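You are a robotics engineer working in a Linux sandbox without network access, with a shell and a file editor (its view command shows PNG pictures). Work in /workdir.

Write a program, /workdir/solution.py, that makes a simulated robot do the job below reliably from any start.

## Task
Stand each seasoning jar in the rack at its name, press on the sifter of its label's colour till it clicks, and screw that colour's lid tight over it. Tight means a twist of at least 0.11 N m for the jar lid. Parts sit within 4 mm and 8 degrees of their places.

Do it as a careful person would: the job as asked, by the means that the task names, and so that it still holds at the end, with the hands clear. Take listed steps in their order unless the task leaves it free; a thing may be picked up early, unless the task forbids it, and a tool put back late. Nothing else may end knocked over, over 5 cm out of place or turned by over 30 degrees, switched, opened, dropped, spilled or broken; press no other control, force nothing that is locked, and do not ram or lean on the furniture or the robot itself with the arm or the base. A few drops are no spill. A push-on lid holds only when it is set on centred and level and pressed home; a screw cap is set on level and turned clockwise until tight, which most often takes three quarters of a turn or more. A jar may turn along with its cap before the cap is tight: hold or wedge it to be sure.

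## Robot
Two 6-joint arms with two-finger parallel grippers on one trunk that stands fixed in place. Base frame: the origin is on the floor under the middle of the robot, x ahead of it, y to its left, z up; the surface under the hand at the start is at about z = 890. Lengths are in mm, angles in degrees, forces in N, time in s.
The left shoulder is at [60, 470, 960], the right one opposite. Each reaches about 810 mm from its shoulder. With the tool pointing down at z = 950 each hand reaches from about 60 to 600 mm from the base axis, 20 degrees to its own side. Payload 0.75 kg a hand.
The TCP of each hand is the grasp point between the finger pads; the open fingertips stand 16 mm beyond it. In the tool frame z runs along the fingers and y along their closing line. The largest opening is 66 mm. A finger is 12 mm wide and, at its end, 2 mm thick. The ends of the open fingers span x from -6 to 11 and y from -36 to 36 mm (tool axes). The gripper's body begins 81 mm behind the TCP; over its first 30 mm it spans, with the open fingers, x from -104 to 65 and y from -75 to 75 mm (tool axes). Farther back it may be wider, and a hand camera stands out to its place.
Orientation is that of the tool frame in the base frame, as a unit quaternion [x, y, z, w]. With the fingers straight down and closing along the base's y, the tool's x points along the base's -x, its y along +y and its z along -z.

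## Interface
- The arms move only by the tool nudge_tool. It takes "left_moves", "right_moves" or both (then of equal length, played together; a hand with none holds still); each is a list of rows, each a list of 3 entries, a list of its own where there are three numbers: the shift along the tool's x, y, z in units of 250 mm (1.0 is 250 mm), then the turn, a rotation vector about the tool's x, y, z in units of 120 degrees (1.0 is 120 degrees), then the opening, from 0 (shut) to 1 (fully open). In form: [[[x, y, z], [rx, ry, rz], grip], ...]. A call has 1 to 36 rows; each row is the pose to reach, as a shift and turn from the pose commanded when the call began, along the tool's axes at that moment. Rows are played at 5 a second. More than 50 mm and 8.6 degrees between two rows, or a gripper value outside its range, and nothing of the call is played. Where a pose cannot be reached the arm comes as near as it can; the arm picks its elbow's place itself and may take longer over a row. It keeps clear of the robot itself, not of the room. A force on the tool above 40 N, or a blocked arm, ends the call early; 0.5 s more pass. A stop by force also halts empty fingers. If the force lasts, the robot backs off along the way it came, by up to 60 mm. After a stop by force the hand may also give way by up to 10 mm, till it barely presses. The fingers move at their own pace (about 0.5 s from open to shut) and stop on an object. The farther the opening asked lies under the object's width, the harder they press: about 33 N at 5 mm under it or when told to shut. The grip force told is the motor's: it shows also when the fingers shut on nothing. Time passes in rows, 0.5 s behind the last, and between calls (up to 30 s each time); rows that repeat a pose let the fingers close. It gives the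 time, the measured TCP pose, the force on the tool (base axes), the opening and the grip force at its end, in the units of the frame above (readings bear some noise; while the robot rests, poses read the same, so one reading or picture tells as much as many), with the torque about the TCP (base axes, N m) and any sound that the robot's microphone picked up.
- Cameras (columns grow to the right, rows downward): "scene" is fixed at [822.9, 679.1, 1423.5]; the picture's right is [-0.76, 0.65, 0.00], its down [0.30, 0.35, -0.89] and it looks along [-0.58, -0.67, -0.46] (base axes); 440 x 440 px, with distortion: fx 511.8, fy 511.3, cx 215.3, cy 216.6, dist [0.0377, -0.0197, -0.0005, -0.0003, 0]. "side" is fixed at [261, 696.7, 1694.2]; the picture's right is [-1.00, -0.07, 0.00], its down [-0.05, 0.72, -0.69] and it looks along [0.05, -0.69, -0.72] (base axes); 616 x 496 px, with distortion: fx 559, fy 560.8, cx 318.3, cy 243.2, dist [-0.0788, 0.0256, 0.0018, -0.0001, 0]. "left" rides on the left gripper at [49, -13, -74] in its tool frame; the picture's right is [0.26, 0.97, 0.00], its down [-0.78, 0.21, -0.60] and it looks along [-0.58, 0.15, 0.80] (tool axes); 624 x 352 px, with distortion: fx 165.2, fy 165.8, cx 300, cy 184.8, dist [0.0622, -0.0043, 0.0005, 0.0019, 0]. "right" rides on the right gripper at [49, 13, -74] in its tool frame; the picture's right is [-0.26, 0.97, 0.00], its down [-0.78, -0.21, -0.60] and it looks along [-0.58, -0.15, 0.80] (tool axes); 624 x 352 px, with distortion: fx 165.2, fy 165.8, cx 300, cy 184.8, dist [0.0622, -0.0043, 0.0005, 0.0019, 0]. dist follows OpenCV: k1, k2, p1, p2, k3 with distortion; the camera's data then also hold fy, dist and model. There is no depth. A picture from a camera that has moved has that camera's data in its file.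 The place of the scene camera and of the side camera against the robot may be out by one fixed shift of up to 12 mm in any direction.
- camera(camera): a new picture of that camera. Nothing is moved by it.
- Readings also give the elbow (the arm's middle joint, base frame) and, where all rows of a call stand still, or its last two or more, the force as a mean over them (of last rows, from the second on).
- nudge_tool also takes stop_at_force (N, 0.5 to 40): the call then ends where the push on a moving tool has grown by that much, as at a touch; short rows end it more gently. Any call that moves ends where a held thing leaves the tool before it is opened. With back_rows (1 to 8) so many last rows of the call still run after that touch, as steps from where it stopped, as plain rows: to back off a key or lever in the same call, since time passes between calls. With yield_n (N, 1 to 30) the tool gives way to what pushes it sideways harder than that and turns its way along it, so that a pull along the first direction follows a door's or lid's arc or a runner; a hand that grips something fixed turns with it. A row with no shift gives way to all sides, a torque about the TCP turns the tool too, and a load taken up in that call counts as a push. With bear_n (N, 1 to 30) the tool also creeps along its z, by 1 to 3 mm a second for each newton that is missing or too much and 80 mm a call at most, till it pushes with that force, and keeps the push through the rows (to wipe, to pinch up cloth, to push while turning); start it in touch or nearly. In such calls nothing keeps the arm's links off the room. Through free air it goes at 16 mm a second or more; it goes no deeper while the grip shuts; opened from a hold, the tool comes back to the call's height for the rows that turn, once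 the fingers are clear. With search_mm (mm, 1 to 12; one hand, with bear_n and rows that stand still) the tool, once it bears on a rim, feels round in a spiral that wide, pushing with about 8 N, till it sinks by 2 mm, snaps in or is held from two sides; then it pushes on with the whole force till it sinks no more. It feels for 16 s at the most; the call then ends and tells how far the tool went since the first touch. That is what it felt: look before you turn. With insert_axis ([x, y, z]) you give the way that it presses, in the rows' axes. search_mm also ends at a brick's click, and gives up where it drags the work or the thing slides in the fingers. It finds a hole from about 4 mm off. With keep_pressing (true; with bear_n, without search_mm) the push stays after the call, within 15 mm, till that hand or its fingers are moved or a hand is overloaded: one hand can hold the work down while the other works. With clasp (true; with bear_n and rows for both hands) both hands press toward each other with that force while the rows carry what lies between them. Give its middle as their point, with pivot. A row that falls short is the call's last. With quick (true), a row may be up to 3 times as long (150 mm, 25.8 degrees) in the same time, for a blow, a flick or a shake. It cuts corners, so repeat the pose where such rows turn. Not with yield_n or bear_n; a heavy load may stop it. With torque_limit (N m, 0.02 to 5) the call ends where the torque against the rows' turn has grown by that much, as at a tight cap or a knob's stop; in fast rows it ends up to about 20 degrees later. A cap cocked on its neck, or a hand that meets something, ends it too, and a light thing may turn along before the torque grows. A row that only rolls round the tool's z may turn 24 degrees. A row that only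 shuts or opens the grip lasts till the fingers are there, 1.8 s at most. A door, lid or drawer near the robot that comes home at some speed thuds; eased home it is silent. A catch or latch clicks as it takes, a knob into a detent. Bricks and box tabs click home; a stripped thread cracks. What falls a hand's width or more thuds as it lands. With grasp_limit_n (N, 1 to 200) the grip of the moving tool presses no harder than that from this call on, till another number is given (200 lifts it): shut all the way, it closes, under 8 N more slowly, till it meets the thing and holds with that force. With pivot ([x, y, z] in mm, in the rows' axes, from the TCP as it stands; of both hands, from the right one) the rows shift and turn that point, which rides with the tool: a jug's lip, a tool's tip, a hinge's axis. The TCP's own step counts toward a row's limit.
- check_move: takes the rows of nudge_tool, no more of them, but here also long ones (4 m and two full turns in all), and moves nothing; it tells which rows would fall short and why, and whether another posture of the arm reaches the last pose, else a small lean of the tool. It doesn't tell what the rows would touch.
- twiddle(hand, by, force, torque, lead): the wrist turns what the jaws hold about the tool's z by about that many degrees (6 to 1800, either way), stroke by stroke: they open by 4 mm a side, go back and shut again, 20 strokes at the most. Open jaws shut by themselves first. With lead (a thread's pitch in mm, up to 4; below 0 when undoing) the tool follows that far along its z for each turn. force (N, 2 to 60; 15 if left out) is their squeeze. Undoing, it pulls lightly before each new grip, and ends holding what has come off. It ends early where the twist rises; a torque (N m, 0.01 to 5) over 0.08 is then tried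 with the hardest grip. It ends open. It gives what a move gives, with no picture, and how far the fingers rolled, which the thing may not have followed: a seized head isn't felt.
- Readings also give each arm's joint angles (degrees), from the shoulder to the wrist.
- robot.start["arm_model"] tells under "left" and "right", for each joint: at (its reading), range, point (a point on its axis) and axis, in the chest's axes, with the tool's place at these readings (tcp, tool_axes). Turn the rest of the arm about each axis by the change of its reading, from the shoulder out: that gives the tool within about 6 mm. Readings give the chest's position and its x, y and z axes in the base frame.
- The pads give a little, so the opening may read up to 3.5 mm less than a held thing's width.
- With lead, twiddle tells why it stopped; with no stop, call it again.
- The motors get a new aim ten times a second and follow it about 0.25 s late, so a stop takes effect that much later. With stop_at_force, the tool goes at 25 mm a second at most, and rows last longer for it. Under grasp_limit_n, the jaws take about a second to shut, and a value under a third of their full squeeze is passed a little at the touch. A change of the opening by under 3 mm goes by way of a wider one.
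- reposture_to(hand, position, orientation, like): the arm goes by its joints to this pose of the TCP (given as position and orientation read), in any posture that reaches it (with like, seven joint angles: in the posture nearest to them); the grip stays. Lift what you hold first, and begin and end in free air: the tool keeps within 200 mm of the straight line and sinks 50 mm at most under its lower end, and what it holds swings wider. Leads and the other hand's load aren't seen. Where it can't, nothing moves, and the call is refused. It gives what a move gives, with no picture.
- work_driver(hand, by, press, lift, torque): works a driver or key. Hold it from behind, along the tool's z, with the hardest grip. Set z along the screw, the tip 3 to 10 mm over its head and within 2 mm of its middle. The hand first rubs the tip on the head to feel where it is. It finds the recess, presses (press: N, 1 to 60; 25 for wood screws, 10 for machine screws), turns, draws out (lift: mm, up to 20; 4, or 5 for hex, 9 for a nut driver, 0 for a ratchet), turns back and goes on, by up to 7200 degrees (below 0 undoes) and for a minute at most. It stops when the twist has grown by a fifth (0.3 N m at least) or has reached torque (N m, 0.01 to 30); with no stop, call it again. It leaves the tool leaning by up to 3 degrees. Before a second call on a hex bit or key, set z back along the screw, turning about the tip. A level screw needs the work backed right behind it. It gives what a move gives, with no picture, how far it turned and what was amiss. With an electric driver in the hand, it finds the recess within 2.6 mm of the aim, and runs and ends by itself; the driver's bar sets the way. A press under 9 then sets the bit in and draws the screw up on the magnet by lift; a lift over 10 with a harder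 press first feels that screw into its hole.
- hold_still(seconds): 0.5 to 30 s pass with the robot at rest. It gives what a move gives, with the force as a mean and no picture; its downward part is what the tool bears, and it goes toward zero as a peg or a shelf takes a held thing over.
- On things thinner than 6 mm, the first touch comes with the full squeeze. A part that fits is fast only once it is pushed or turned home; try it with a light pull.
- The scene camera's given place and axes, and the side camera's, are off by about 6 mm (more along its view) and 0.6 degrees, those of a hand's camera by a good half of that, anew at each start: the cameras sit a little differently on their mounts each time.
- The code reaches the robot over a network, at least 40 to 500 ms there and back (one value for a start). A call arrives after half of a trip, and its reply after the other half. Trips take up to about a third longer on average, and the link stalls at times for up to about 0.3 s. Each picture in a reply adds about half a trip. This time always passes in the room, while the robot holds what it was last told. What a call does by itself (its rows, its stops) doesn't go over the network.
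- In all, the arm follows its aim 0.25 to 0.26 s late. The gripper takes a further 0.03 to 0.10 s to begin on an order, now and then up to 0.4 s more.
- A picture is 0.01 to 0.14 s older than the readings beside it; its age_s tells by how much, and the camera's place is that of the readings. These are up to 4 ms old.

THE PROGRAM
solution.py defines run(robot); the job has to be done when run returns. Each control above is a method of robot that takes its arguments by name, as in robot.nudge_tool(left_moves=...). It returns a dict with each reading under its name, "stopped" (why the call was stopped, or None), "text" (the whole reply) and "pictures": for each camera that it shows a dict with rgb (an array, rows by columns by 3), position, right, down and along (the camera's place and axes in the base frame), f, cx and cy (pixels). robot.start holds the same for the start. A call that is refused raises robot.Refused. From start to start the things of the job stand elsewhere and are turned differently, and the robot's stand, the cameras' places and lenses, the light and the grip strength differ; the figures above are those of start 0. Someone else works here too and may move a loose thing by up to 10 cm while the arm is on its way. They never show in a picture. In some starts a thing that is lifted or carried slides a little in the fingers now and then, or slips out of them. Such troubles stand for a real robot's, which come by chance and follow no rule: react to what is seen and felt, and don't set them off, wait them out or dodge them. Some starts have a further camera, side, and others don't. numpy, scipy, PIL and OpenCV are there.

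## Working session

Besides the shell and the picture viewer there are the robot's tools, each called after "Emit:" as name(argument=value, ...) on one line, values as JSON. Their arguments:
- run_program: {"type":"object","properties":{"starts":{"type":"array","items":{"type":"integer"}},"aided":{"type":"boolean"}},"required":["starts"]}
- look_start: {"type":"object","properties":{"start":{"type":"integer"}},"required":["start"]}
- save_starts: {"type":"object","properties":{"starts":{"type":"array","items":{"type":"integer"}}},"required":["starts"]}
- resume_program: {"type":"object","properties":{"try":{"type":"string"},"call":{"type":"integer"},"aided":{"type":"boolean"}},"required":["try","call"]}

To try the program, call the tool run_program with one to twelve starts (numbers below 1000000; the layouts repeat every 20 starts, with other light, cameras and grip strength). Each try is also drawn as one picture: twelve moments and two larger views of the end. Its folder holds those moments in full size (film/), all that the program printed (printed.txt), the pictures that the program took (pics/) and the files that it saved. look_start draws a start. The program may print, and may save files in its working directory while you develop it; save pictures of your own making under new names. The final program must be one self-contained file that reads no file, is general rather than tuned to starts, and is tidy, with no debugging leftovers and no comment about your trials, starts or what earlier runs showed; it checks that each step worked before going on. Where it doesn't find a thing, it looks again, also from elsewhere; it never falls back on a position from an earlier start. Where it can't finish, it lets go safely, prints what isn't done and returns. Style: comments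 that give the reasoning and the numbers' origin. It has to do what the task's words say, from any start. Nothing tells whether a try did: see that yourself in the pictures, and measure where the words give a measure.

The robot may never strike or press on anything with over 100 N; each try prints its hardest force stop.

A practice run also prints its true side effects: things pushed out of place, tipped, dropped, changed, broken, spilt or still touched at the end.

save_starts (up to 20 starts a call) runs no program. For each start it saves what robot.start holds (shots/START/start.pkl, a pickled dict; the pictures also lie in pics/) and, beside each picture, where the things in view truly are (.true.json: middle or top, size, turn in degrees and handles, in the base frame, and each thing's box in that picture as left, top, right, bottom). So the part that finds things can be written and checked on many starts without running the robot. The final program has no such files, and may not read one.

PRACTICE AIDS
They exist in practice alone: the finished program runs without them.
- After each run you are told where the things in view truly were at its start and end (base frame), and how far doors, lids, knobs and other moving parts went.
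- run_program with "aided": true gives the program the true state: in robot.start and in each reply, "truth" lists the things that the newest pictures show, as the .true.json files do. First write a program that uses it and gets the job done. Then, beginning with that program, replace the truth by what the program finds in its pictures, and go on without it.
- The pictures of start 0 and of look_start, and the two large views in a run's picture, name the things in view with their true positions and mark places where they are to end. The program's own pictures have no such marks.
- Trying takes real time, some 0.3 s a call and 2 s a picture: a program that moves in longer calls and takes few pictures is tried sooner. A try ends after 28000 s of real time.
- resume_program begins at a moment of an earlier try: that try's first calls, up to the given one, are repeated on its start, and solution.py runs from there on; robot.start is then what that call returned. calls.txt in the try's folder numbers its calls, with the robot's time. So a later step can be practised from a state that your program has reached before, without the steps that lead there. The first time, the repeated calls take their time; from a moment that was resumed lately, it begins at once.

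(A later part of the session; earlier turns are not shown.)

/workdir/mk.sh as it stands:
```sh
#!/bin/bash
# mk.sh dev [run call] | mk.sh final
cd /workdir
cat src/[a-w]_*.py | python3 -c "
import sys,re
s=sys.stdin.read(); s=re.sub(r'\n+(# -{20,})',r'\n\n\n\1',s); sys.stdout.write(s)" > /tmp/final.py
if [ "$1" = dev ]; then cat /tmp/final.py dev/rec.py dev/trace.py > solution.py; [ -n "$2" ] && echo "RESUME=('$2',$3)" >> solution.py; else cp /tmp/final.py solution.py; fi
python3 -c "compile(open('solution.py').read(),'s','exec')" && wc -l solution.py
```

Emit:
run_program(starts=[212,213,214,215,216,217,218,219,225,228,231,232], aided=true)

```text
start 212: the program ran to its end; ended at 1299 s after 706 calls; force stops 0; side effects: none; picture: runs/024_start212/film.png
truly, at the start (base frame, mm): seasoning rack middle [530.0, 63.0, 904.0], turned -90.0 degrees; chilli jar middle [558.0, 287.0, 929.0], turned -146.0 degrees; sesame jar middle [463.0, 321.0, 929.0], turned 126.0 degrees; seaweed jar middle [551.0, 409.0, 929.0], turned 32.0 degrees; sea salt jar middle [440.0, 241.0, 929.0], turned 127.0 degrees; jar sifter middle [406.0, 36.0, 896.0], turned -82.0 degrees; jar lid middle [444.0, -341.0, 904.0], turned -64.0 degrees; jar sifter middle [435.0, 149.0, 896.0], turned -96.0 degrees; jar lid middle [505.0, -149.0, 904.0], turned 123.0 degrees; jar sifter middle [441.0, -38.0, 896.0], turned -72.0 degrees; jar lid middle [403.0, -108.0, 904.0], turned -172.0 degrees; jar sifter middle [420.0, 90.0, 896.0], turned -91.0 degrees; jar lid middle [447.0, -233.0, 904.0], turned -18.0 degrees; teaspoon middle [620.0, 300.0, 897.0], turned -90.0 degrees; kitchen scale tare button middle [654.0, 5.0, 909.0], slid to -0.0 (shut 0.0, open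 2.0)
truly, at the end (base frame, mm): seasoning rack middle [531.0, 63.0, 904.0], turned -90.0 degrees; chilli jar middle [538.0, 171.0, 939.0], turned 178.0 degrees; sesame jar middle [537.0, 100.0, 939.0], turned 90.0 degrees; seaweed jar middle [539.0, 28.0, 939.0], turned 1.0 degrees; sea salt jar middle [539.0, -45.0, 939.0], turned 89.0 degrees; jar sifter middle [538.0, 171.0, 976.0], turned -63.0 degrees; jar lid middle [538.0, 171.0, 972.0], turned -9.0 degrees; jar sifter middle [537.0, 100.0, 976.0], turned -94.0 degrees; jar lid middle [537.0, 100.0, 972.0], turned 155.0 degrees; jar sifter middle [539.0, 28.0, 976.0], turned -65.0 degrees; jar lid middle [539.0, 28.0, 972.0], turned -152.0 degrees; jar sifter middle [539.0, -45.0, 976.0], turned -110.0 degrees; jar lid middle [539.0, -45.0, 972.0], turned -14.0 degrees; teaspoon middle [620.0, 300.0, 897.0], turned -90.0 degrees; mug middle [680.0, -330.0, 937.0], turned 110.0 degrees
truly, parts that move: kitchen scale tare button slides from 0 (shut) to 2 (open) mm: -0 at the start, -0 to -0 on the way, -0 at the end; kettle switch turns from 0 (shut) to 14 (open) degrees: 0 at the start, 0 to 0 on the way, 0 at the end; kettle lid turns from 0 (shut) to 82 (open) degrees: -0 at the start, -0 to -0 on the way, -0 at the end
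37 rack jar blue - the blue jar is not where it was thought to be
cpu 58
wall {'nudge_tool': array([ 531.  , 1410.99, 3379.  ]), 'camera': array([175.  , 286.19,   0.  ])}

start 213: the program ran to its end; ended at 1030 s after 632 calls; force stops 0; side effects: none; picture: runs/024_start213/film.png
truly, at the start (base frame, mm): seasoning rack middle [414.0, 49.0, 904.0], turned -95.0 degrees; chilli jar middle [419.0, 281.0, 929.0], turned 52.0 degrees; sesame jar middle [314.0, 400.0, 929.0], turned 109.0 degrees; seaweed jar middle [404.0, 402.0, 929.0], turned -39.0 degrees; sea salt jar middle [310.0, 284.0, 929.0], turned 113.0 degrees; jar sifter middle [315.0, 16.0, 896.0], turned -92.0 degrees; jar lid middle [310.0, -274.0, 904.0], turned -30.0 degrees; jar sifter middle [314.0, 206.0, 896.0], turned 58.0 degrees; jar lid middle [468.0, -185.0, 904.0], turned -140.0 degrees; jar sifter middle [302.0, -64.0, 896.0], turned -66.0 degrees; jar lid middle [319.0, -151.0, 904.0], turned -101.0 degrees; jar sifter middle [306.0, 115.0, 896.0], turned -79.0 degrees; jar lid middle [459.0, -269.0, 904.0], turned -133.0 degrees; kitchen scale tare button middle [554.0, 5.0, 909.0], slid to -0.0 (shut 0.0, open 2.0); teaspoon middle [520.0, 300.0, 897.0], turned -90.0 degrees; cereal bowl middle [590.0, -130.0, 921.0], turned -90.0 degrees
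truly, at the end (base frame, mm): seasoning rack middle [414.0, 49.0, 904.0], turned -95.0 degrees; chilli jar middle [431.0, 156.0, 939.0], turned -5.0 degrees; sesame jar middle [425.0, 84.0, 939.0], turned 86.0 degrees; seaweed jar middle [418.0, 12.0, 939.0], turned -97.0 degrees; sea salt jar middle [413.0, -60.0, 939.0], turned 82.0 degrees; jar sifter middle [431.0, 156.0, 976.0], turned -73.0 degrees; jar lid middle [431.0, 156.0, 972.0], turned 15.0 degrees; jar sifter middle [425.0, 84.0, 976.0], turned 60.0 degrees; jar lid middle [425.0, 84.0, 972.0], turned -121.0 degrees; jar sifter middle [418.0, 12.0, 976.0], turned -51.0 degrees; jar lid middle [418.0, 12.0, 972.0], turned -97.0 degrees; jar sifter middle [413.0, -60.0, 976.0], turned -97.0 degrees; jar lid middle [413.0, -60.0, 972.0], turned -110.0 degrees; teaspoon middle [520.0, 300.0, 897.0], turned -90.0 degrees; mug middle [580.0, -330.0, 937.0], turned 110.0 degrees; kettle switch middle [614.0, 262.0, 928.0], turned to 0.0 degrees (shut 0.0, open 14.0)
truly, parts that move: kitchen scale tare button slides from 0 (shut) to 2 (open) mm: -0 at the start, -0 to -0 on the way, -0 at the end; kettle switch turns from 0 (shut) to 14 (open) degrees: 0 at the start, 0 to 0 on the way, 0 at the end; kettle lid turns from 0 (shut) to 82 (open) degrees: -0 at the start, -0 to -0 on the way, -0 at the end
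183 press sifter green - the green sifter has been moved
cpu 75
wall {'nudge_tool': array([ 471.  , 1194.84, 3152.  ]), 'camera': array([161.  , 229.76,   0.  ])}

start 214: the program ran to its end; ended at 1170 s after 700 calls; force stops 0; side effects: none; picture: runs/024_start214/film.png
truly, at the start (base frame, mm): seasoning rack middle [428.0, 24.0, 904.0], turned -97.0 degrees; chilli jar middle [447.0, 235.0, 929.0], turned 57.0 degrees; sesame jar middle [352.0, 358.0, 929.0], turned -102.0 degrees; seaweed jar middle [462.0, 360.0, 929.0], turned 86.0 degrees; sea salt jar middle [349.0, 226.0, 929.0], turned -95.0 degrees; jar sifter middle [297.0, -85.0, 896.0], turned -131.0 degrees; jar lid middle [317.0, -370.0, 904.0], turned 46.0 degrees; jar sifter middle [320.0, 139.0, 896.0], turned -105.0 degrees; jar lid middle [442.0, -238.0, 904.0], turned -150.0 degrees; jar sifter middle [291.0, -161.0, 896.0], turned 177.0 degrees; jar lid middle [357.0, -184.0, 904.0], turned 82.0 degrees; jar sifter middle [311.0, 67.0, 896.0], turned -119.0 degrees; jar lid middle [409.0, -379.0, 904.0], turned -152.0 degrees; kitchen scale tare button middle [554.0, -45.0, 909.0], slid to -0.0 (shut 0.0, open 2.0); cereal bowl middle [590.0, -180.0, 921.0], turned -90.0 degrees; teaspoon middle [520.0, 250.0, 897.0], turned -90.0 degrees
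truly, at the end (base frame, mm): seasoning rack middle [428.0, 24.0, 904.0], turned -97.0 degrees; chilli jar middle [448.0, 129.0, 939.0], turned 83.0 degrees; sesame jar middle [441.0, 59.0, 939.0], turned -97.0 degrees; seaweed jar middle [431.0, -14.0, 939.0], turned 83.0 degrees; sea salt jar middle [423.0, -85.0, 939.0], turned -96.0 degrees; jar sifter middle [448.0, 129.0, 976.0], turned -107.0 degrees; jar lid middle [448.0, 129.0, 972.0], turned 84.0 degrees; jar sifter middle [441.0, 59.0, 976.0], turned -102.0 degrees; jar lid middle [441.0, 59.0, 972.0], turned -128.0 degrees; jar sifter middle [431.0, -14.0, 976.0], turned 170.0 degrees; jar lid middle [431.0, -14.0, 972.0], turned 85.0 degrees; jar sifter middle [423.0, -85.0, 976.0], turned -135.0 degrees; jar lid middle [423.0, -85.0, 972.0], turned -119.0 degrees; teaspoon middle [520.0, 250.0, 897.0], turned -90.0 degrees; mug middle [580.0, -380.0, 937.0], turned 110.0 degrees; kettle switch middle [613.0, 212.0, 928.0], turned to 0.0 degrees (shut 0.0, open 14.0)
truly, parts that move: kitchen scale tare button slides from 0 (shut) to 2 (open) mm: -0 at the start, -0 to -0 on the way, -0 at the end; kettle switch turns from 0 (shut) to 14 (open) degrees: 0 at the start, 0 to 0 on the way, 0 at the end; kettle lid turns from 0 (shut) to 82 (open) degrees: -0 at the start, -0 to -0 on the way, -0 at the end
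cpu 41
wall {'nudge_tool': array([ 533.  , 1315.63, 3253.  ]), 'camera': array([167.  , 258.47,   0.  ])}

start 215: the program ran to its end; ended at 1112 s after 721 calls; force stops 0; side effects: none; picture: runs/024_start215/film.png
truly, at the start (base frame, mm): seasoning rack middle [473.0, 57.0, 904.0], turned -83.0 degrees; chilli jar middle [490.0, 281.0, 929.0], turned -150.0 degrees; sesame jar middle [425.0, 353.0, 929.0], turned -6.0 degrees; seaweed jar middle [495.0, 386.0, 929.0], turned -21.0 degrees; sea salt jar middle [406.0, 256.0, 929.0], turned -139.0 degrees; jar sifter middle [348.0, -40.0, 896.0], turned -54.0 degrees; jar lid middle [399.0, -292.0, 904.0], turned -74.0 degrees; jar sifter middle [310.0, 156.0, 896.0], turned -136.0 degrees; jar lid middle [511.0, -158.0, 904.0], turned -112.0 degrees; jar sifter middle [342.0, -123.0, 896.0], turned -2.0 degrees; jar lid middle [387.0, -194.0, 904.0], turned -144.0 degrees; jar sifter middle [354.0, 61.0, 896.0], turned -119.0 degrees; jar lid middle [477.0, -299.0, 904.0], turned -149.0 degrees; cereal bowl middle [640.0, -130.0, 921.0], turned -90.0 degrees; kitchen scale tare button middle [604.0, 5.0, 909.0], slid to -0.0 (shut 0.0, open 2.0); teaspoon middle [570.0, 300.0, 897.0], turned -90.0 degrees
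truly, at the end (base frame, mm): seasoning rack middle [473.0, 57.0, 904.0], turned -83.0 degrees; chilli jar middle [467.0, 164.0, 939.0], turned -173.0 degrees; sesame jar middle [476.0, 94.0, 939.0], turned 8.0 degrees; seaweed jar middle [486.0, 23.0, 939.0], turned -83.0 degrees; sea salt jar middle [494.0, -48.0, 939.0], turned -172.0 degrees; jar sifter middle [467.0, 164.0, 976.0], turned -33.0 degrees; jar lid middle [467.0, 164.0, 972.0], turned -29.0 degrees; jar sifter middle [476.0, 94.0, 976.0], turned -129.0 degrees; jar lid middle [476.0, 94.0, 972.0], turned -73.0 degrees; jar sifter middle [486.0, 23.0, 976.0], turned 15.0 degrees; jar lid middle [486.0, 23.0, 972.0], turned -136.0 degrees; jar sifter middle [494.0, -48.0, 976.0], turned -131.0 degrees; jar lid middle [494.0, -48.0, 972.0], turned -134.0 degrees; teaspoon middle [570.0, 300.0, 897.0], turned -90.0 degrees; mug middle [630.0, -330.0, 937.0], turned 110.0 degrees; kettle switch middle [663.0, 263.0, 928.0], turned to 0.0 degrees (shut 0.0, open 14.0)
truly, parts that move: kitchen scale tare button slides from 0 (shut) to 2 (open) mm: -0 at the start, -0 to -0 on the way, -0 at the end; kettle switch turns from 0 (shut) to 14 (open) degrees: 0 at the start, 0 to 0 on the way, 0 at the end; kettle lid turns from 0 (shut) to 82 (open) degrees: -0 at the start, -0 to -0 on the way, -0 at the end
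cpu 67
wall {'nudge_tool': array([ 543.  , 1298.78, 3373.  ]), 'camera': array([178.  , 252.56,   0.  ])}

start 216: the program ran to its end; ended at 980 s after 607 calls; force stops 0; side effects: none; picture: runs/024_start216/film.png
truly, at the start (base frame, mm): seasoning rack middle [413.0, 10.0, 904.0], turned -90.0 degrees; chilli jar middle [452.0, 200.0, 929.0], turned -87.0 degrees; sesame jar middle [372.0, 305.0, 929.0], turned 86.0 degrees; seaweed jar middle [450.0, 330.0, 929.0], turned 91.0 degrees; sea salt jar middle [324.0, 230.0, 929.0], turned 136.0 degrees; jar sifter middle [309.0, -71.0, 896.0], turned -90.0 degrees; jar lid middle [372.0, -307.0, 904.0], turned -166.0 degrees; jar sifter middle [285.0, 156.0, 896.0], turned -23.0 degrees; jar lid middle [471.0, -231.0, 904.0], turned -33.0 degrees; jar sifter middle [277.0, -139.0, 896.0], turned -121.0 degrees; jar lid middle [349.0, -217.0, 904.0], turned -24.0 degrees; jar sifter middle [297.0, 41.0, 896.0], turned 170.0 degrees; jar lid middle [465.0, -317.0, 904.0], turned -173.0 degrees; cereal bowl middle [590.0, -180.0, 921.0], turned -90.0 degrees; kitchen scale tare button middle [554.0, -45.0, 909.0], slid to -0.0 (shut 0.0, open 2.0); teaspoon middle [520.0, 250.0, 897.0], turned -90.0 degrees
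truly, at the end (base frame, mm): seasoning rack middle [413.0, 10.0, 904.0], turned -90.0 degrees; chilli jar middle [420.0, 117.0, 939.0], turned -90.0 degrees; sesame jar middle [421.0, 47.0, 939.0], turned 91.0 degrees; seaweed jar middle [421.0, -26.0, 939.0], turned 88.0 degrees; sea salt jar middle [421.0, -98.0, 939.0], turned 89.0 degrees; jar sifter middle [420.0, 117.0, 976.0], turned -71.0 degrees; jar lid middle [420.0, 117.0, 972.0], turned -172.0 degrees; jar sifter middle [421.0, 47.0, 976.0], turned -17.0 degrees; jar lid middle [421.0, 47.0, 972.0], turned -8.0 degrees; jar sifter middle [421.0, -26.0, 976.0], turned -128.0 degrees; jar lid middle [421.0, -26.0, 972.0], turned -18.0 degrees; jar sifter middle [421.0, -98.0, 976.0], turned 146.0 degrees; jar lid middle [421.0, -98.0, 972.0], turned -151.0 degrees; mug middle [580.0, -380.0, 937.0], turned 110.0 degrees; teaspoon middle [520.0, 250.0, 897.0], turned -90.0 degrees; cereal bowl middle [590.0, -180.0, 921.0], turned -90.0 degrees
truly, parts that move: kitchen scale tare button slides from 0 (shut) to 2 (open) mm: -0 at the start, -0 to -0 on the way, -0 at the end; kettle switch turns from 0 (shut) to 14 (open) degrees: 0 at the start, 0 to 0 on the way, 0 at the end; kettle lid turns from 0 (shut) to 82 (open) degrees: -0 at the start, -0 to -0 on the way, -0 at the end; cutlery drawer slides from 0 (shut) to 420 (open) mm: 0 at the start, 0 to 0 on the way, 0 at the end
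cpu 35
wall {'nudge_tool': array([ 454.  , 1143.61, 2987.  ]), 'camera': array([153.  , 206.42,   0.  ])}

start 217: the program ran to its end; ended at 1100 s after 628 calls; force stops 0; side effects: none; picture: runs/024_start217/film.png
truly, at the start (base frame, mm): seasoning rack middle [446.0, -22.0, 904.0], turned 90.0 degrees; chilli jar middle [435.0, 193.0, 929.0], turned 142.0 degrees; sesame jar middle [300.0, 257.0, 929.0], turned 48.0 degrees; seaweed jar middle [424.0, 312.0, 929.0], turned -84.0 degrees; sea salt jar middle [274.0, 184.0, 929.0], turned -84.0 degrees; jar sifter middle [358.0, 53.0, 896.0], turned -171.0 degrees; jar lid middle [373.0, -376.0, 904.0], turned -40.0 degrees; jar sifter middle [335.0, 137.0, 896.0], turned 105.0 degrees; jar lid middle [415.0, -230.0, 904.0], turned 89.0 degrees; jar sifter middle [306.0, -15.0, 896.0], turned 50.0 degrees; jar lid middle [318.0, -242.0, 904.0], turned -98.0 degrees; jar sifter middle [303.0, 58.0, 896.0], turned -176.0 degrees; jar lid middle [469.0, -367.0, 904.0], turned -66.0 degrees; cereal bowl middle [590.0, -180.0, 921.0], turned -90.0 degrees; mug middle [580.0, -380.0, 937.0], turned 110.0 degrees; teaspoon middle [520.0, 250.0, 897.0], turned -90.0 degrees
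truly, at the end (base frame, mm): seasoning rack middle [446.0, -22.0, 904.0], turned 90.0 degrees; chilli jar middle [438.0, -130.0, 939.0], turned 90.0 degrees; sesame jar middle [437.0, -58.0, 939.0], turned 0.0 degrees; seaweed jar middle [438.0, 15.0, 939.0], turned -91.0 degrees; sea salt jar middle [437.0, 87.0, 939.0], turned -90.0 degrees; jar sifter middle [438.0, -130.0, 976.0], turned -160.0 degrees; jar lid middle [438.0, -130.0, 972.0], turned -15.0 degrees; jar sifter middle [437.0, -58.0, 976.0], turned 85.0 degrees; jar lid middle [437.0, -58.0, 972.0], turned 100.0 degrees; jar sifter middle [438.0, 15.0, 976.0], turned 63.0 degrees; jar lid middle [438.0, 15.0, 972.0], turned -90.0 degrees; jar sifter middle [437.0, 87.0, 976.0], turned -165.0 degrees; jar lid middle [437.0, 87.0, 972.0], turned -24.0 degrees; mug middle [580.0, -380.0, 937.0], turned 110.0 degrees; teaspoon middle [520.0, 250.0, 897.0], turned -90.0 degrees; kettle switch middle [613.0, 213.0, 928.0], turned to 0.0 degrees (shut 0.0, open 14.0)
truly, parts that move: kitchen scale tare button slides from 0 (shut) to 2 (open) mm: -0 at the start, -0 to -0 on the way, -0 at the end; kettle switch turns from 0 (shut) to 14 (open) degrees: 0 at the start, 0 to 0 on the way, 0 at the end; kettle lid turns from 0 (shut) to 82 (open) degrees: -0 at the start, -0 to -0 on the way, -0 at the end
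cpu 49
wall {'nudge_tool': array([ 472.  , 1299.43, 3127.  ]), 'camera': array([156.  , 243.84,   0.  ])}

start 218: the program ran to its end; ended at 1138 s after 691 calls; force stops 0; side effects: none; picture: runs/024_start218/film.png
truly, at the start (base frame, mm): seasoning rack middle [484.0, -49.0, 904.0], turned -85.0 degrees; chilli jar middle [451.0, 155.0, 929.0], turned -82.0 degrees; sesame jar middle [487.0, 240.0, 929.0], turned -76.0 degrees; seaweed jar middle [573.0, 264.0, 929.0], turned 83.0 degrees; sea salt jar middle [380.0, 106.0, 929.0], turned -76.0 degrees; jar sifter middle [365.0, -117.0, 896.0], turned 46.0 degrees; jar lid middle [354.0, -382.0, 904.0], turned -132.0 degrees; jar sifter middle [379.0, 20.0, 896.0], turned -23.0 degrees; jar lid middle [453.0, -306.0, 904.0], turned -135.0 degrees; jar sifter middle [386.0, -192.0, 896.0], turned -58.0 degrees; jar lid middle [322.0, -291.0, 904.0], turned -138.0 degrees; jar sifter middle [365.0, -51.0, 896.0], turned 17.0 degrees; jar lid middle [445.0, -402.0, 904.0], turned 53.0 degrees; cereal bowl middle [640.0, -280.0, 921.0], turned -90.0 degrees; mug middle [630.0, -480.0, 937.0], turned 110.0 degrees; kitchen scale tare button middle [604.0, -145.0, 909.0], slid to -0.0 (shut 0.0, open 2.0)
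truly, at the end (base frame, mm): seasoning rack middle [484.0, -49.0, 904.0], turned -85.0 degrees; chilli jar middle [481.0, 60.0, 939.0], turned -86.0 degrees; sesame jar middle [488.0, -12.0, 939.0], turned -86.0 degrees; seaweed jar middle [494.0, -83.0, 939.0], turned 6.0 degrees; sea salt jar middle [502.0, -156.0, 939.0], turned -87.0 degrees; jar sifter middle [481.0, 60.0, 976.0], turned 54.0 degrees; jar lid middle [481.0, 60.0, 972.0], turned -153.0 degrees; jar sifter middle [488.0, -12.0, 976.0], turned -34.0 degrees; jar lid middle [488.0, -12.0, 972.0], turned -116.0 degrees; jar sifter middle [494.0, -83.0, 976.0], turned -62.0 degrees; jar lid middle [494.0, -83.0, 972.0], turned -130.0 degrees; jar sifter middle [502.0, -156.0, 976.0], turned -5.0 degrees; jar lid middle [502.0, -156.0, 972.0], turned 74.0 degrees; mug middle [630.0, -480.0, 937.0], turned 110.0 degrees; cereal bowl middle [640.0, -280.0, 921.0], turned -90.0 degrees; cutlery drawer middle [551.0, -323.0, 750.0], slid to 0.0 (shut 0.0, open 420.0)
truly, parts that move: kitchen scale tare button slides from 0 (shut) to 2 (open) mm: -0 at the start, -0 to -0 on the way, -0 at the end; cutlery drawer slides from 0 (shut) to 420 (open) mm: 0 at the start, 0 to 0 on the way, 0 at the end; kettle switch turns from 0 (shut) to 14 (open) degrees: 0 at the start, 0 to 0 on the way, 0 at the end; kettle lid turns from 0 (shut) to 82 (open) degrees: -0 at the start, -0 to -0 on the way, -0 at the end
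72 rack jar green - the green jar left the fingers
cpu 94
wall {'nudge_tool': array([ 522.  , 1325.27, 3303.  ]), 'camera': array([169.  , 244.11,   0.  ])}

start 219: the program ran to its end; ended at 1352 s after 606 calls; force stops 0; side effects: none; picture: runs/024_start219/film.png
truly, at the start (base frame, mm): seasoning rack middle [485.0, -17.0, 904.0], turned -88.0 degrees; chilli jar middle [505.0, 181.0, 929.0], turned -19.0 degrees; sesame jar middle [394.0, 319.0, 929.0], turned -112.0 degrees; seaweed jar middle [482.0, 294.0, 929.0], turned 133.0 degrees; sea salt jar middle [325.0, 242.0, 929.0], turned -95.0 degrees; jar sifter middle [365.0, 22.0, 896.0], turned -171.0 degrees; jar lid middle [352.0, -335.0, 904.0], turned -68.0 degrees; jar sifter middle [429.0, 202.0, 896.0], turned -107.0 degrees; jar lid middle [507.0, -231.0, 904.0], turned 38.0 degrees; jar sifter middle [378.0, -116.0, 896.0], turned 103.0 degrees; jar lid middle [370.0, -260.0, 904.0], turned 19.0 degrees; jar sifter middle [362.0, 136.0, 896.0], turned -41.0 degrees; jar lid middle [483.0, -382.0, 904.0], turned -112.0 degrees; kitchen scale tare button middle [604.0, -45.0, 909.0], slid to -0.0 (shut 0.0, open 2.0); cereal bowl middle [640.0, -180.0, 921.0], turned -90.0 degrees; teaspoon middle [570.0, 250.0, 897.0], turned -90.0 degrees
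truly, at the end (base frame, mm): seasoning rack middle [485.0, -17.0, 904.0], turned -88.0 degrees; chilli jar middle [490.0, 91.0, 939.0], turned -1.0 degrees; sesame jar middle [491.0, 20.0, 939.0], turned -180.0 degrees; seaweed jar middle [493.0, -53.0, 939.0], turned 91.0 degrees; sea salt jar middle [495.0, -124.0, 939.0], turned -88.0 degrees; jar sifter middle [490.0, 91.0, 976.0], turned -161.0 degrees; jar lid middle [490.0, 91.0, 972.0], turned -24.0 degrees; jar sifter middle [491.0, 20.0, 976.0], turned -122.0 degrees; jar lid middle [491.0, 20.0, 972.0], turned 54.0 degrees; jar sifter middle [493.0, -53.0, 976.0], turned 95.0 degrees; jar lid middle [493.0, -53.0, 972.0], turned 25.0 degrees; jar sifter middle [495.0, -124.0, 976.0], turned -68.0 degrees; jar lid middle [495.0, -124.0, 972.0], turned -86.0 degrees; teaspoon middle [570.0, 250.0, 897.0], turned -90.0 degrees; mug middle [630.0, -380.0, 937.0], turned 110.0 degrees; kettle switch middle [663.0, 213.0, 928.0], turned to 0.0 degrees (shut 0.0, open 14.0)
truly, parts that move: kitchen scale tare button slides from 0 (shut) to 2 (open) mm: -0 at the start, -0 to -0 on the way, -0 at the end; kettle switch turns from 0 (shut) to 14 (open) degrees: 0 at the start, 0 to 0 on the way, 0 at the end; kettle lid turns from 0 (shut) to 82 (open) degrees: -0 at the start, -0 to -0 on the way, -0 at the end; cutlery drawer slides from 0 (shut) to 420 (open) mm: 0 at the start, 0 to 0 on the way, 0 at the end
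cpu 78
wall {'nudge_tool': array([ 448.  , 1481.47, 3105.  ]), 'camera': array([158.  , 294.87,   0.  ])}

start 225: the program ran to its end; ended at 1332 s after 859 calls; force stops 0; side effects: none; picture: runs/024_start225/film.png
truly, at the start (base frame, mm): seasoning rack middle [547.0, 55.0, 904.0], turned -88.0 degrees; chilli jar middle [492.0, 309.0, 929.0], turned 21.0 degrees; sesame jar middle [415.0, 383.0, 929.0], turned 132.0 degrees; seaweed jar middle [536.0, 402.0, 929.0], turned 37.0 degrees; sea salt jar middle [407.0, 248.0, 929.0], turned -171.0 degrees; jar sifter middle [404.0, 20.0, 896.0], turned -157.0 degrees; jar lid middle [414.0, -299.0, 904.0], turned -156.0 degrees; jar sifter middle [416.0, 172.0, 896.0], turned -60.0 degrees; jar lid middle [563.0, -144.0, 904.0], turned -12.0 degrees; jar sifter middle [462.0, -40.0, 896.0], turned -174.0 degrees; jar lid middle [451.0, -161.0, 904.0], turned 142.0 degrees; jar sifter middle [400.0, 114.0, 896.0], turned 90.0 degrees; jar lid middle [562.0, -292.0, 904.0], turned 91.0 degrees; cereal bowl middle [690.0, -130.0, 921.0], turned -90.0 degrees; kitchen scale tare button middle [654.0, 5.0, 909.0], slid to -0.0 (shut 0.0, open 2.0); mug middle [680.0, -330.0, 937.0], turned 110.0 degrees
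truly, at the end (base frame, mm): seasoning rack middle [547.0, 55.0, 904.0], turned -88.0 degrees; chilli jar middle [551.0, 164.0, 939.0], turned 2.0 degrees; sesame jar middle [554.0, 92.0, 939.0], turned 90.0 degrees; seaweed jar middle [556.0, 20.0, 939.0], turned 3.0 degrees; sea salt jar middle [559.0, -52.0, 939.0], turned 180.0 degrees; jar sifter middle [551.0, 164.0, 976.0], turned -134.0 degrees; jar lid middle [551.0, 164.0, 972.0], turned -110.0 degrees; jar sifter middle [554.0, 92.0, 976.0], turned -60.0 degrees; jar lid middle [554.0, 92.0, 972.0], turned 17.0 degrees; jar sifter middle [556.0, 20.0, 976.0], turned -166.0 degrees; jar lid middle [556.0, 20.0, 972.0], turned 149.0 degrees; jar sifter middle [559.0, -52.0, 976.0], turned 69.0 degrees; jar lid middle [559.0, -52.0, 972.0], turned 110.0 degrees; teaspoon middle [620.0, 300.0, 897.0], turned -90.0 degrees; mug middle [680.0, -330.0, 937.0], turned 110.0 degrees
truly, parts that move: kitchen scale tare button slides from 0 (shut) to 2 (open) mm: -0 at the start, -0 to -0 on the way, -0 at the end; kettle switch turns from 0 (shut) to 14 (open) degrees: 0 at the start, 0 to 0 on the way, 0 at the end; kettle lid turns from 0 (shut) to 82 (open) degrees: -0 at the start, -0 to -0 on the way, -0 at the end
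38 rack jar blue - the blue jar has been moved
123 rack jar green - the green jar left the fingers
cpu 105
wall {'nudge_tool': array([ 660.  , 1515.21, 3692.  ]), 'camera': array([199.  , 286.52,   0.  ])}

start 228: the program ran to its end; ended at 1250 s after 683 calls; force stops 0; side effects: none; picture: runs/024_start228/film.png
truly, at the start (base frame, mm): seasoning rack middle [513.0, 37.0, 904.0], turned 90.0 degrees; chilli jar middle [544.0, 249.0, 929.0], turned 67.0 degrees; sesame jar middle [438.0, 391.0, 929.0], turned -108.0 degrees; seaweed jar middle [542.0, 354.0, 929.0], turned -18.0 degrees; sea salt jar middle [461.0, 227.0, 929.0], turned 87.0 degrees; jar sifter middle [411.0, 24.0, 896.0], turned -90.0 degrees; jar lid middle [411.0, -364.0, 904.0], turned -57.0 degrees; jar sifter middle [393.0, 173.0, 896.0], turned 113.0 degrees; jar lid middle [467.0, -179.0, 904.0], turned -58.0 degrees; jar sifter middle [411.0, -87.0, 896.0], turned -46.0 degrees; jar lid middle [386.0, -161.0, 904.0], turned 115.0 degrees; jar sifter middle [417.0, 82.0, 896.0], turned 122.0 degrees; jar lid middle [567.0, -235.0, 904.0], turned 132.0 degrees; kitchen scale tare button middle [654.0, 5.0, 909.0], slid to -0.0 (shut 0.0, open 2.0); teaspoon middle [620.0, 300.0, 897.0], turned -90.0 degrees
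truly, at the end (base frame, mm): seasoning rack middle [513.0, 37.0, 904.0], turned 90.0 degrees; chilli jar middle [504.0, -72.0, 939.0], turned -1.0 degrees; sesame jar middle [504.0, 2.0, 939.0], turned -180.0 degrees; seaweed jar middle [505.0, 73.0, 939.0], turned -89.0 degrees; sea salt jar middle [503.0, 146.0, 939.0], turned 91.0 degrees; jar sifter middle [504.0, -72.0, 976.0], turned -105.0 degrees; jar lid middle [504.0, -72.0, 972.0], turned -47.0 degrees; jar sifter middle [504.0, 2.0, 976.0], turned 109.0 degrees; jar lid middle [504.0, 2.0, 972.0], turned -48.0 degrees; jar sifter middle [505.0, 73.0, 976.0], turned -30.0 degrees; jar lid middle [505.0, 73.0, 972.0], turned 137.0 degrees; jar sifter middle [503.0, 146.0, 976.0], turned 134.0 degrees; jar lid middle [503.0, 146.0, 972.0], turned 179.0 degrees; teaspoon middle [620.0, 300.0, 897.0], turned -90.0 degrees; mug middle [680.0, -330.0, 937.0], turned 110.0 degrees
truly, parts that move: kitchen scale tare button slides from 0 (shut) to 2 (open) mm: -0 at the start, -0 to -0 on the way, -0 at the end; kettle switch turns from 0 (shut) to 14 (open) degrees: 0 at the start, 0 to 0 on the way, 0 at the end; kettle lid turns from 0 (shut) to 82 (open) degrees: -0 at the start, -0 to -0 on the way, -0 at the end; cutlery drawer slides from 0 (shut) to 420 (open) mm: 0 at the start, 0 to 0 on the way, 0 at the end
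cpu 48
wall {'nudge_tool': array([ 512.  , 1471.54, 3317.  ]), 'camera': array([171.  , 270.03,   0.  ])}

start 231: the program ran to its end; ended at 1124 s after 685 calls; force stops 0; side effects: none; picture: runs/024_start231/film.png
truly, at the start (base frame, mm): seasoning rack middle [546.0, 92.0, 904.0], turned -90.0 degrees; chilli jar middle [507.0, 297.0, 929.0], turned -15.0 degrees; sesame jar middle [394.0, 447.0, 929.0], turned -11.0 degrees; seaweed jar middle [564.0, 424.0, 929.0], turned 98.0 degrees; sea salt jar middle [422.0, 365.0, 929.0], turned -104.0 degrees; jar sifter middle [456.0, 93.0, 896.0], turned -121.0 degrees; jar lid middle [552.0, -295.0, 904.0], turned -98.0 degrees; jar sifter middle [414.0, 265.0, 896.0], turned -21.0 degrees; jar lid middle [557.0, -105.0, 904.0], turned -80.0 degrees; jar sifter middle [430.0, -5.0, 896.0], turned 92.0 degrees; jar lid middle [466.0, -136.0, 904.0], turned -82.0 degrees; jar sifter middle [437.0, 192.0, 896.0], turned -79.0 degrees; jar lid middle [545.0, -205.0, 904.0], turned 176.0 degrees; teaspoon middle [620.0, 350.0, 897.0], turned -90.0 degrees; kitchen scale tare button middle [654.0, 55.0, 909.0], slid to -0.0 (shut 0.0, open 2.0)
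truly, at the end (base frame, mm): seasoning rack middle [546.0, 91.0, 904.0], turned -90.0 degrees; chilli jar middle [554.0, 200.0, 939.0], turned 1.0 degrees; sesame jar middle [553.0, 128.0, 939.0], turned 0.0 degrees; seaweed jar middle [554.0, 56.0, 939.0], turned 88.0 degrees; sea salt jar middle [553.0, -17.0, 939.0], turned -179.0 degrees; jar sifter middle [554.0, 200.0, 976.0], turned -107.0 degrees; jar lid middle [554.0, 200.0, 972.0], turned -47.0 degrees; jar sifter middle [553.0, 128.0, 976.0], turned -26.0 degrees; jar lid middle [553.0, 128.0, 972.0], turned -48.0 degrees; jar sifter middle [554.0, 56.0, 976.0], turned 100.0 degrees; jar lid middle [554.0, 56.0, 972.0], turned -63.0 degrees; jar sifter middle [553.0, -17.0, 976.0], turned -87.0 degrees; jar lid middle [553.0, -17.0, 972.0], turned -168.0 degrees; teaspoon middle [620.0, 350.0, 897.0], turned -90.0 degrees; mug middle [680.0, -280.0, 937.0], turned 110.0 degrees; kettle switch middle [714.0, 312.0, 928.0], turned to 0.0 degrees (shut 0.0, open 14.0)
truly, parts that move: kitchen scale tare button slides from 0 (shut) to 2 (open) mm: -0 at the start, -0 to -0 on the way, -0 at the end; kettle switch turns from 0 (shut) to 14 (open) degrees: 0 at the start, 0 to 0 on the way, 0 at the end; kettle lid turns from 0 (shut) to 82 (open) degrees: -0 at the start, -0 to -0 on the way, -0 at the end
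cpu 65
wall {'nudge_tool': array([ 513. , 1395.3, 3255. ]), 'camera': array([172.  , 249.76,   0.  ])}

start 232: the program ran to its end; ended at 1147 s after 777 calls; force stops 0; side effects: none; picture: runs/024_start232/film.png
truly, at the start (base frame, mm): seasoning rack middle [530.0, 63.0, 904.0], turned -90.0 degrees; chilli jar middle [558.0, 287.0, 929.0], turned -146.0 degrees; sesame jar middle [463.0, 321.0, 929.0], turned 126.0 degrees; seaweed jar middle [551.0, 409.0, 929.0], turned 32.0 degrees; sea salt jar middle [440.0, 241.0, 929.0], turned 127.0 degrees; jar sifter middle [406.0, 36.0, 896.0], turned -82.0 degrees; jar lid middle [444.0, -341.0, 904.0], turned -64.0 degrees; jar sifter middle [435.0, 149.0, 896.0], turned -96.0 degrees; jar lid middle [505.0, -149.0, 904.0], turned 123.0 degrees; jar sifter middle [441.0, -38.0, 896.0], turned -72.0 degrees; jar lid middle [403.0, -108.0, 904.0], turned -172.0 degrees; jar sifter middle [420.0, 90.0, 896.0], turned -91.0 degrees; jar lid middle [447.0, -233.0, 904.0], turned -18.0 degrees; kitchen scale tare button middle [654.0, 5.0, 909.0], slid to -0.0 (shut 0.0, open 2.0)
truly, at the end (base frame, mm): seasoning rack middle [531.0, 63.0, 904.0], turned -90.0 degrees; chilli jar middle [537.0, 171.0, 939.0], turned 179.0 degrees; sesame jar middle [537.0, 100.0, 939.0], turned 90.0 degrees; seaweed jar middle [539.0, 27.0, 939.0], turned -1.0 degrees; sea salt jar middle [539.0, -45.0, 939.0], turned 89.0 degrees; jar sifter middle [537.0, 171.0, 976.0], turned -68.0 degrees; jar lid middle [537.0, 171.0, 972.0], turned -7.0 degrees; jar sifter middle [537.0, 100.0, 976.0], turned -95.0 degrees; jar lid middle [537.0, 100.0, 972.0], turned 153.0 degrees; jar sifter middle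 [539.0, 27.0, 976.0], turned -65.0 degrees; jar lid middle [539.0, 27.0, 972.0], turned -157.0 degrees; jar sifter middle [539.0, -45.0, 976.0], turned -110.0 degrees; jar lid middle [539.0, -45.0, 972.0], turned -9.0 degrees; teaspoon middle [620.0, 300.0, 897.0], turned -90.0 degrees; mug middle [680.0, -330.0, 937.0], turned 110.0 degrees
truly, parts that move: kitchen scale tare button slides from 0 (shut) to 2 (open) mm: -0 at the start, -0 to -0 on the way, -0 at the end; kettle switch turns from 0 (shut) to 14 (open) degrees: 0 at the start, 0 to 0 on the way, 0 at the end; kettle lid turns from 0 (shut) to 82 (open) degrees: -0 at the start, -0 to -0 on the way, -0 at the end; cutlery drawer slides from 0 (shut) to 420 (open) mm: 0 at the start, 0 to 0 on the way, 0 at the end
cpu 50
wall {'nudge_tool': array([ 594.  , 1371.79, 3481.  ]), 'camera': array([183.  , 257.27,   0.  ])}
```

```bash
cd /workdir && diff -r src /tmp/src_023 && echo "src same"; ./mk.sh final; cmp solution.py /tmp/final_023.py && echo "final same"; wc -l solution.py; ls runs | tail -30
```

```text
src same
1747 solution.py
final same
1747 solution.py
021_start157
021_start158
022_start152
022_start153
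022_start157
022_start158
023_start200
023_start201
023_start202
023_start203
023_start204
023_start205
023_start206
023_start207
023_start208
023_start209
023_start210
023_start211
024_start212
024_start213
024_start214
024_start215
024_start216
024_start217
024_start218
024_start219
024_start225
024_start228
024_start231
024_start232
```

```bash
cd /workdir && for d in runs/024_*; do echo "== $d"; ls $d | tr '\n' ' '; echo; grep -c stroke $d/trace.txt; done 2>&1 | head -50; d=$(ls -d runs/024_* | head -1); grep stroke $d/trace.txt | head -40
```

```text
== runs/024_start212
calls.txt film film.png log.pkl pics printed.txt solution.py trace.txt 
37
== runs/024_start213
calls.txt film film.png log.pkl pics printed.txt solution.py trace.txt 
32
== runs/024_start214
calls.txt film film.png log.pkl pics printed.txt solution.py trace.txt 
32
== runs/024_start215
calls.txt film film.png log.pkl pics printed.txt solution.py trace.txt 
33
== runs/024_start216
calls.txt film film.png log.pkl pics printed.txt solution.py trace.txt 
32
== runs/024_start217
calls.txt film film.png log.pkl pics printed.txt solution.py trace.txt 
32
== runs/024_start218
calls.txt film film.png log.pkl pics printed.txt solution.py trace.txt 
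33
== runs/024_start219
calls.txt film film.png log.pkl pics printed.txt solution.py trace.txt 
34
== runs/024_start225
calls.txt film film.png log.pkl pics printed.txt solution.py trace.txt 
40
== runs/024_start228
calls.txt film film.png log.pkl pics printed.txt solution.py trace.txt 
36
== runs/024_start231
calls.txt film film.png log.pkl pics printed.txt solution.py trace.txt 
38
== runs/024_start232
calls.txt film film.png log.pkl pics printed.txt solution.py trace.txt 
35
340 strokes right lean 55 stroke 110
348 stroke 110 M [-0.01, -0.07, 0.07] F [-11.0, -12.7, 1.1] wind [-0.2  0.6  0.4 -1.1 -0.3  0.9]
355 stroke 109 M [-0.07, -0.06, 0.13] F [-9.9, -12.1, 0.7] wind [-0.2  0.9 -0.3 -0.5  0.5  0.3]
361 stroke 109 M [-0.01, 0.15, 0.13] F [-9.7, -12.3, 0.9] wind [-0.3  1.  -0.9  0.   0.7 -0.2]
367 stroke 109 M [-0.06, -0.08, 0.13] F [-9.2, -12.8, 0.5] wind [-0.1  1.2 -1.  -0.1  1.   0.6]
374 stroke 109 M [0.07, -0.14, 0.14] F [-9.8, -13.7, -0.6] wind [-0.2  1.2 -1.  -0.2  0.8  0.2]
380 stroke 109 M [0.04, -0.09, 0.14] F [-10.0, -12.5, 0.8] wind [-0.2  1.3 -1.2 -0.1  0.9  0. ]
386 stroke 77 M [-0.19, 0.16, -0.17] F [3.8, 6.1, 2.7] wind [ 0.2  0.7 -0.5 -0.2  0.2  0.3]
394 stroke 10 M [0.15, -0.12, -0.17] F [-11.7, -4.7, 0.2] wind [ 0.2  0.7 -0.5 -0.2  0.2  0.3]
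423 strokes left lean 45 stroke 90
433 stroke 89 M [0.1, -0.12, 0.11] F [-12.9, 7.8, -2.9] wind [-0.2  1.2 -0.9 -0.8  0.6  0.2]
440 stroke 90 M [0.08, -0.05, 0.1] F [-12.9, 7.9, -0.5] wind [-0.1  0.9 -0.4 -0.5  0.7 -0.2]
447 stroke 90 M [0.04, -0.16, 0.12] F [-11.6, 7.2, -1.2] wind [-0.2  1.  -0.6 -0.6  0.7 -0.2]
454 stroke 90 M [0.04, -0.13, 0.13] F [-11.8, 7.5, -1.5] wind [-0.2  1.3 -1.  -0.9  0.7 -0. ]
460 stroke 90 M [0.05, -0.24, 0.1] F [-12.5, 7.7, 0.6] wind [-0.1  1.1 -0.4 -1.   0.4  0.2]
466 stroke 89 M [0.06, -0.24, 0.12] F [-13.0, 7.4, -0.7] wind [-0.1  1.  -0.3 -1.   0.8  0.5]
472 stroke 89 M [0.02, -0.06, 0.04] F [-12.0, 7.9, -1.3] wind [-0.2  0.7  0.1 -0.4  0.5  0.2]
478 stroke 89 M [-0.04, -0.05, 0.21] F [-14.0, 8.5, -1.4] wind [-0.5  0.6  0.4 -0.5  0.2  0.3]
485 stroke 12 M [-0.16, 0.01, -0.03] F [-8.5, 10.7, -3.7] wind [ 0.2  0.7 -0.5 -0.2  0.2  0.3]
493 stroke 3 M [-0.14, 0.09, -0.08] F [-9.8, 12.5, -2.8] wind [ 0.2  0.7 -0.5 -0.2  0.2  0.3]
542 strokes left lean 35 stroke 120
550 stroke 120 M [0.05, -0.33, 0.16] F [-13.0, 6.8, -4.9] wind [-0.   1.7 -1.7 -0.9  1.3 -0.1]
556 stroke 120 M [0.11, -0.39, 0.15] F [-13.1, 6.2, -4.2] wind [-0.1  1.6 -1.4 -1.1  1.2 -0.1]
565 stroke 119 M [0.06, -0.21, 0.13] F [-12.7, 6.7, -0.6] wind [-0.3  1.  -0.3 -0.6  0.7  0.3]
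572 stroke 119 M [0.08, -0.18, 0.14] F [-13.5, 7.4, 0.0] wind [-0.   0.9 -0.1 -0.9  0.5  0.4]
578 stroke 120 M [0.14, -0.15, 0.13] F [-12.5, 7.0, 0.5] wind [-0.1  0.8 -0.1 -0.6  0.5  0.2]
585 stroke 119 M [0.04, -0.22, 0.3] F [-14.0, 7.1, -0.1] wind [-0.2  0.8  0.1 -0.6  0.6  0.4]
592 stroke 9 M [-0.18, 0.0, -0.11] F [-9.9, 11.5, -5.7] wind [ 0.2  0.6 -0.4 -0.2  0.2  0.3]
599 stroke 2 M [-0.19, 0.04, -0.06] F [-11.2, 12.9, -5.0] wind [ 0.2 -0.2  0.4 -0.2 -0.2  0.3]
656 strokes left lean 15 stroke 130
663 stroke 130 M [0.07, -0.35, 0.14] F [-14.2, 5.8, -5.4] wind [-0.   1.5 -0.8 -0.6  0.9  0.3]
670 stroke 130 M [0.1, -0.09, 0.14] F [-15.2, 8.5, -5.4] wind [-0.1  1.  -0.3 -0.5  0.1  0.2]
677 stroke 130 M [0.15, -0.13, 0.13] F [-15.3, 7.7, -2.7] wind [ 0.   1.1 -0.5 -0.5  0.5  0.3]
683 stroke 130 M [0.04, -0.16, 0.14] F [-13.6, 7.4, -3.8] wind [ 0.2  1.  -0.3 -0.8  0.4  0.6]
689 stroke 130 M [0.12, -0.05, 0.12] F [-13.6, 7.8, 0.4] wind [-0.   1.2 -0.7 -0.6  0.6  0.3]
695 stroke 75 M [0.02, 0.25, -0.09] F [4.4, -2.6, 1.9] wind [ 0.2  0.7 -0.5 -0.2  0.2  0.3]
702 stroke 10 M [-0.03, -0.12, -0.11] F [-4.8, 4.7, -2.4] wind [ 0.2  0.6 -0.4 -0.2  0.2  0.3]
```

```bash
cd /workdir && python3 - <<'E'
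import glob,re
for d in sorted(glob.glob('runs/024_*')):
    out=[];cur=None
    for l in open(d+'/trace.txt'):
        p=l.split()
        if len(p)>1 and p[1]=='strokes':
            cur=[];out.append(cur)
        elif len(p)>2 and p[1]=='stroke':
            m=re.search(r'M \[([^\]]*)\]',l)
            cur.append((int(p[2]),float(m.group(1).split(',')[2])))
    print(d[-3:],[ (sum(a for a,_ in c[:-1]), c[-1][0], c[-2][1], c[-1][1]) for c in out])
E
cat runs/024_start212/printed.txt | tail -20
```

```text
212 [(732, 10, -0.17, -0.17), (728, 3, -0.03, -0.08), (726, 2, -0.11, -0.06), (725, 10, -0.09, -0.11)]
213 [(725, 11, -0.15, -0.13), (724, 11, -0.17, -0.16), (735, 6, -0.13, -0.11), (726, 4, -0.13, -0.1)]
214 [(724, 2, -0.03, -0.11), (724, 3, -0.05, -0.08), (722, 2, -0.09, -0.13), (726, 2, -0.13, -0.11)]
215 [(724, 7, -0.1, -0.12), (724, 3, -0.13, -0.14), (723, 3, -0.18, -0.2), (725, 5, -0.06, -0.14)]
216 [(726, 13, -0.09, -0.1), (730, 4, -0.15, -0.17), (725, 7, -0.06, -0.06), (727, 4, -0.08, -0.11)]
217 [(721, 6, -0.04, -0.11), (722, 3, -0.11, -0.13), (727, 4, -0.09, -0.11), (724, 2, -0.12, -0.09)]
218 [(732, 8, -0.15, -0.1), (725, 9, -0.14, -0.08), (725, 5, -0.17, -0.11), (734, 16, -0.13, -0.11)]
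219 [(726, 11, -0.11, -0.11), (724, 4, -0.13, -0.14), (732, 14, -0.11, -0.14), (726, 3, -0.1, -0.17)]
225 [(739, 18, -0.08, -0.13), (724, 12, -0.11, -0.07), (729, 9, -0.16, -0.11), (724, 3, -0.14, -0.16)]
228 [(722, 3, -0.1, -0.13), (743, 6, -0.08, -0.08), (723, 3, -0.11, -0.14), (723, 3, -0.16, -0.2)]
231 [(720, 4, -0.09, -0.15), (715, 18, -0.06, -0.08), (736, 3, -0.1, -0.12), (725, 3, -0.13, -0.14)]
232 [(728, 10, -0.19, -0.07), (723, 4, -0.14, -0.17), (724, 5, -0.22, -0.08), (726, 9, -0.15, -0.06)]
37 rack jar blue - the blue jar is not where it was thought to be
cpu 58
wall {'nudge_tool': array([ 531.  , 1410.99, 3379.  ]), 'camera': array([175.  , 286.19,   0.  ])}
```

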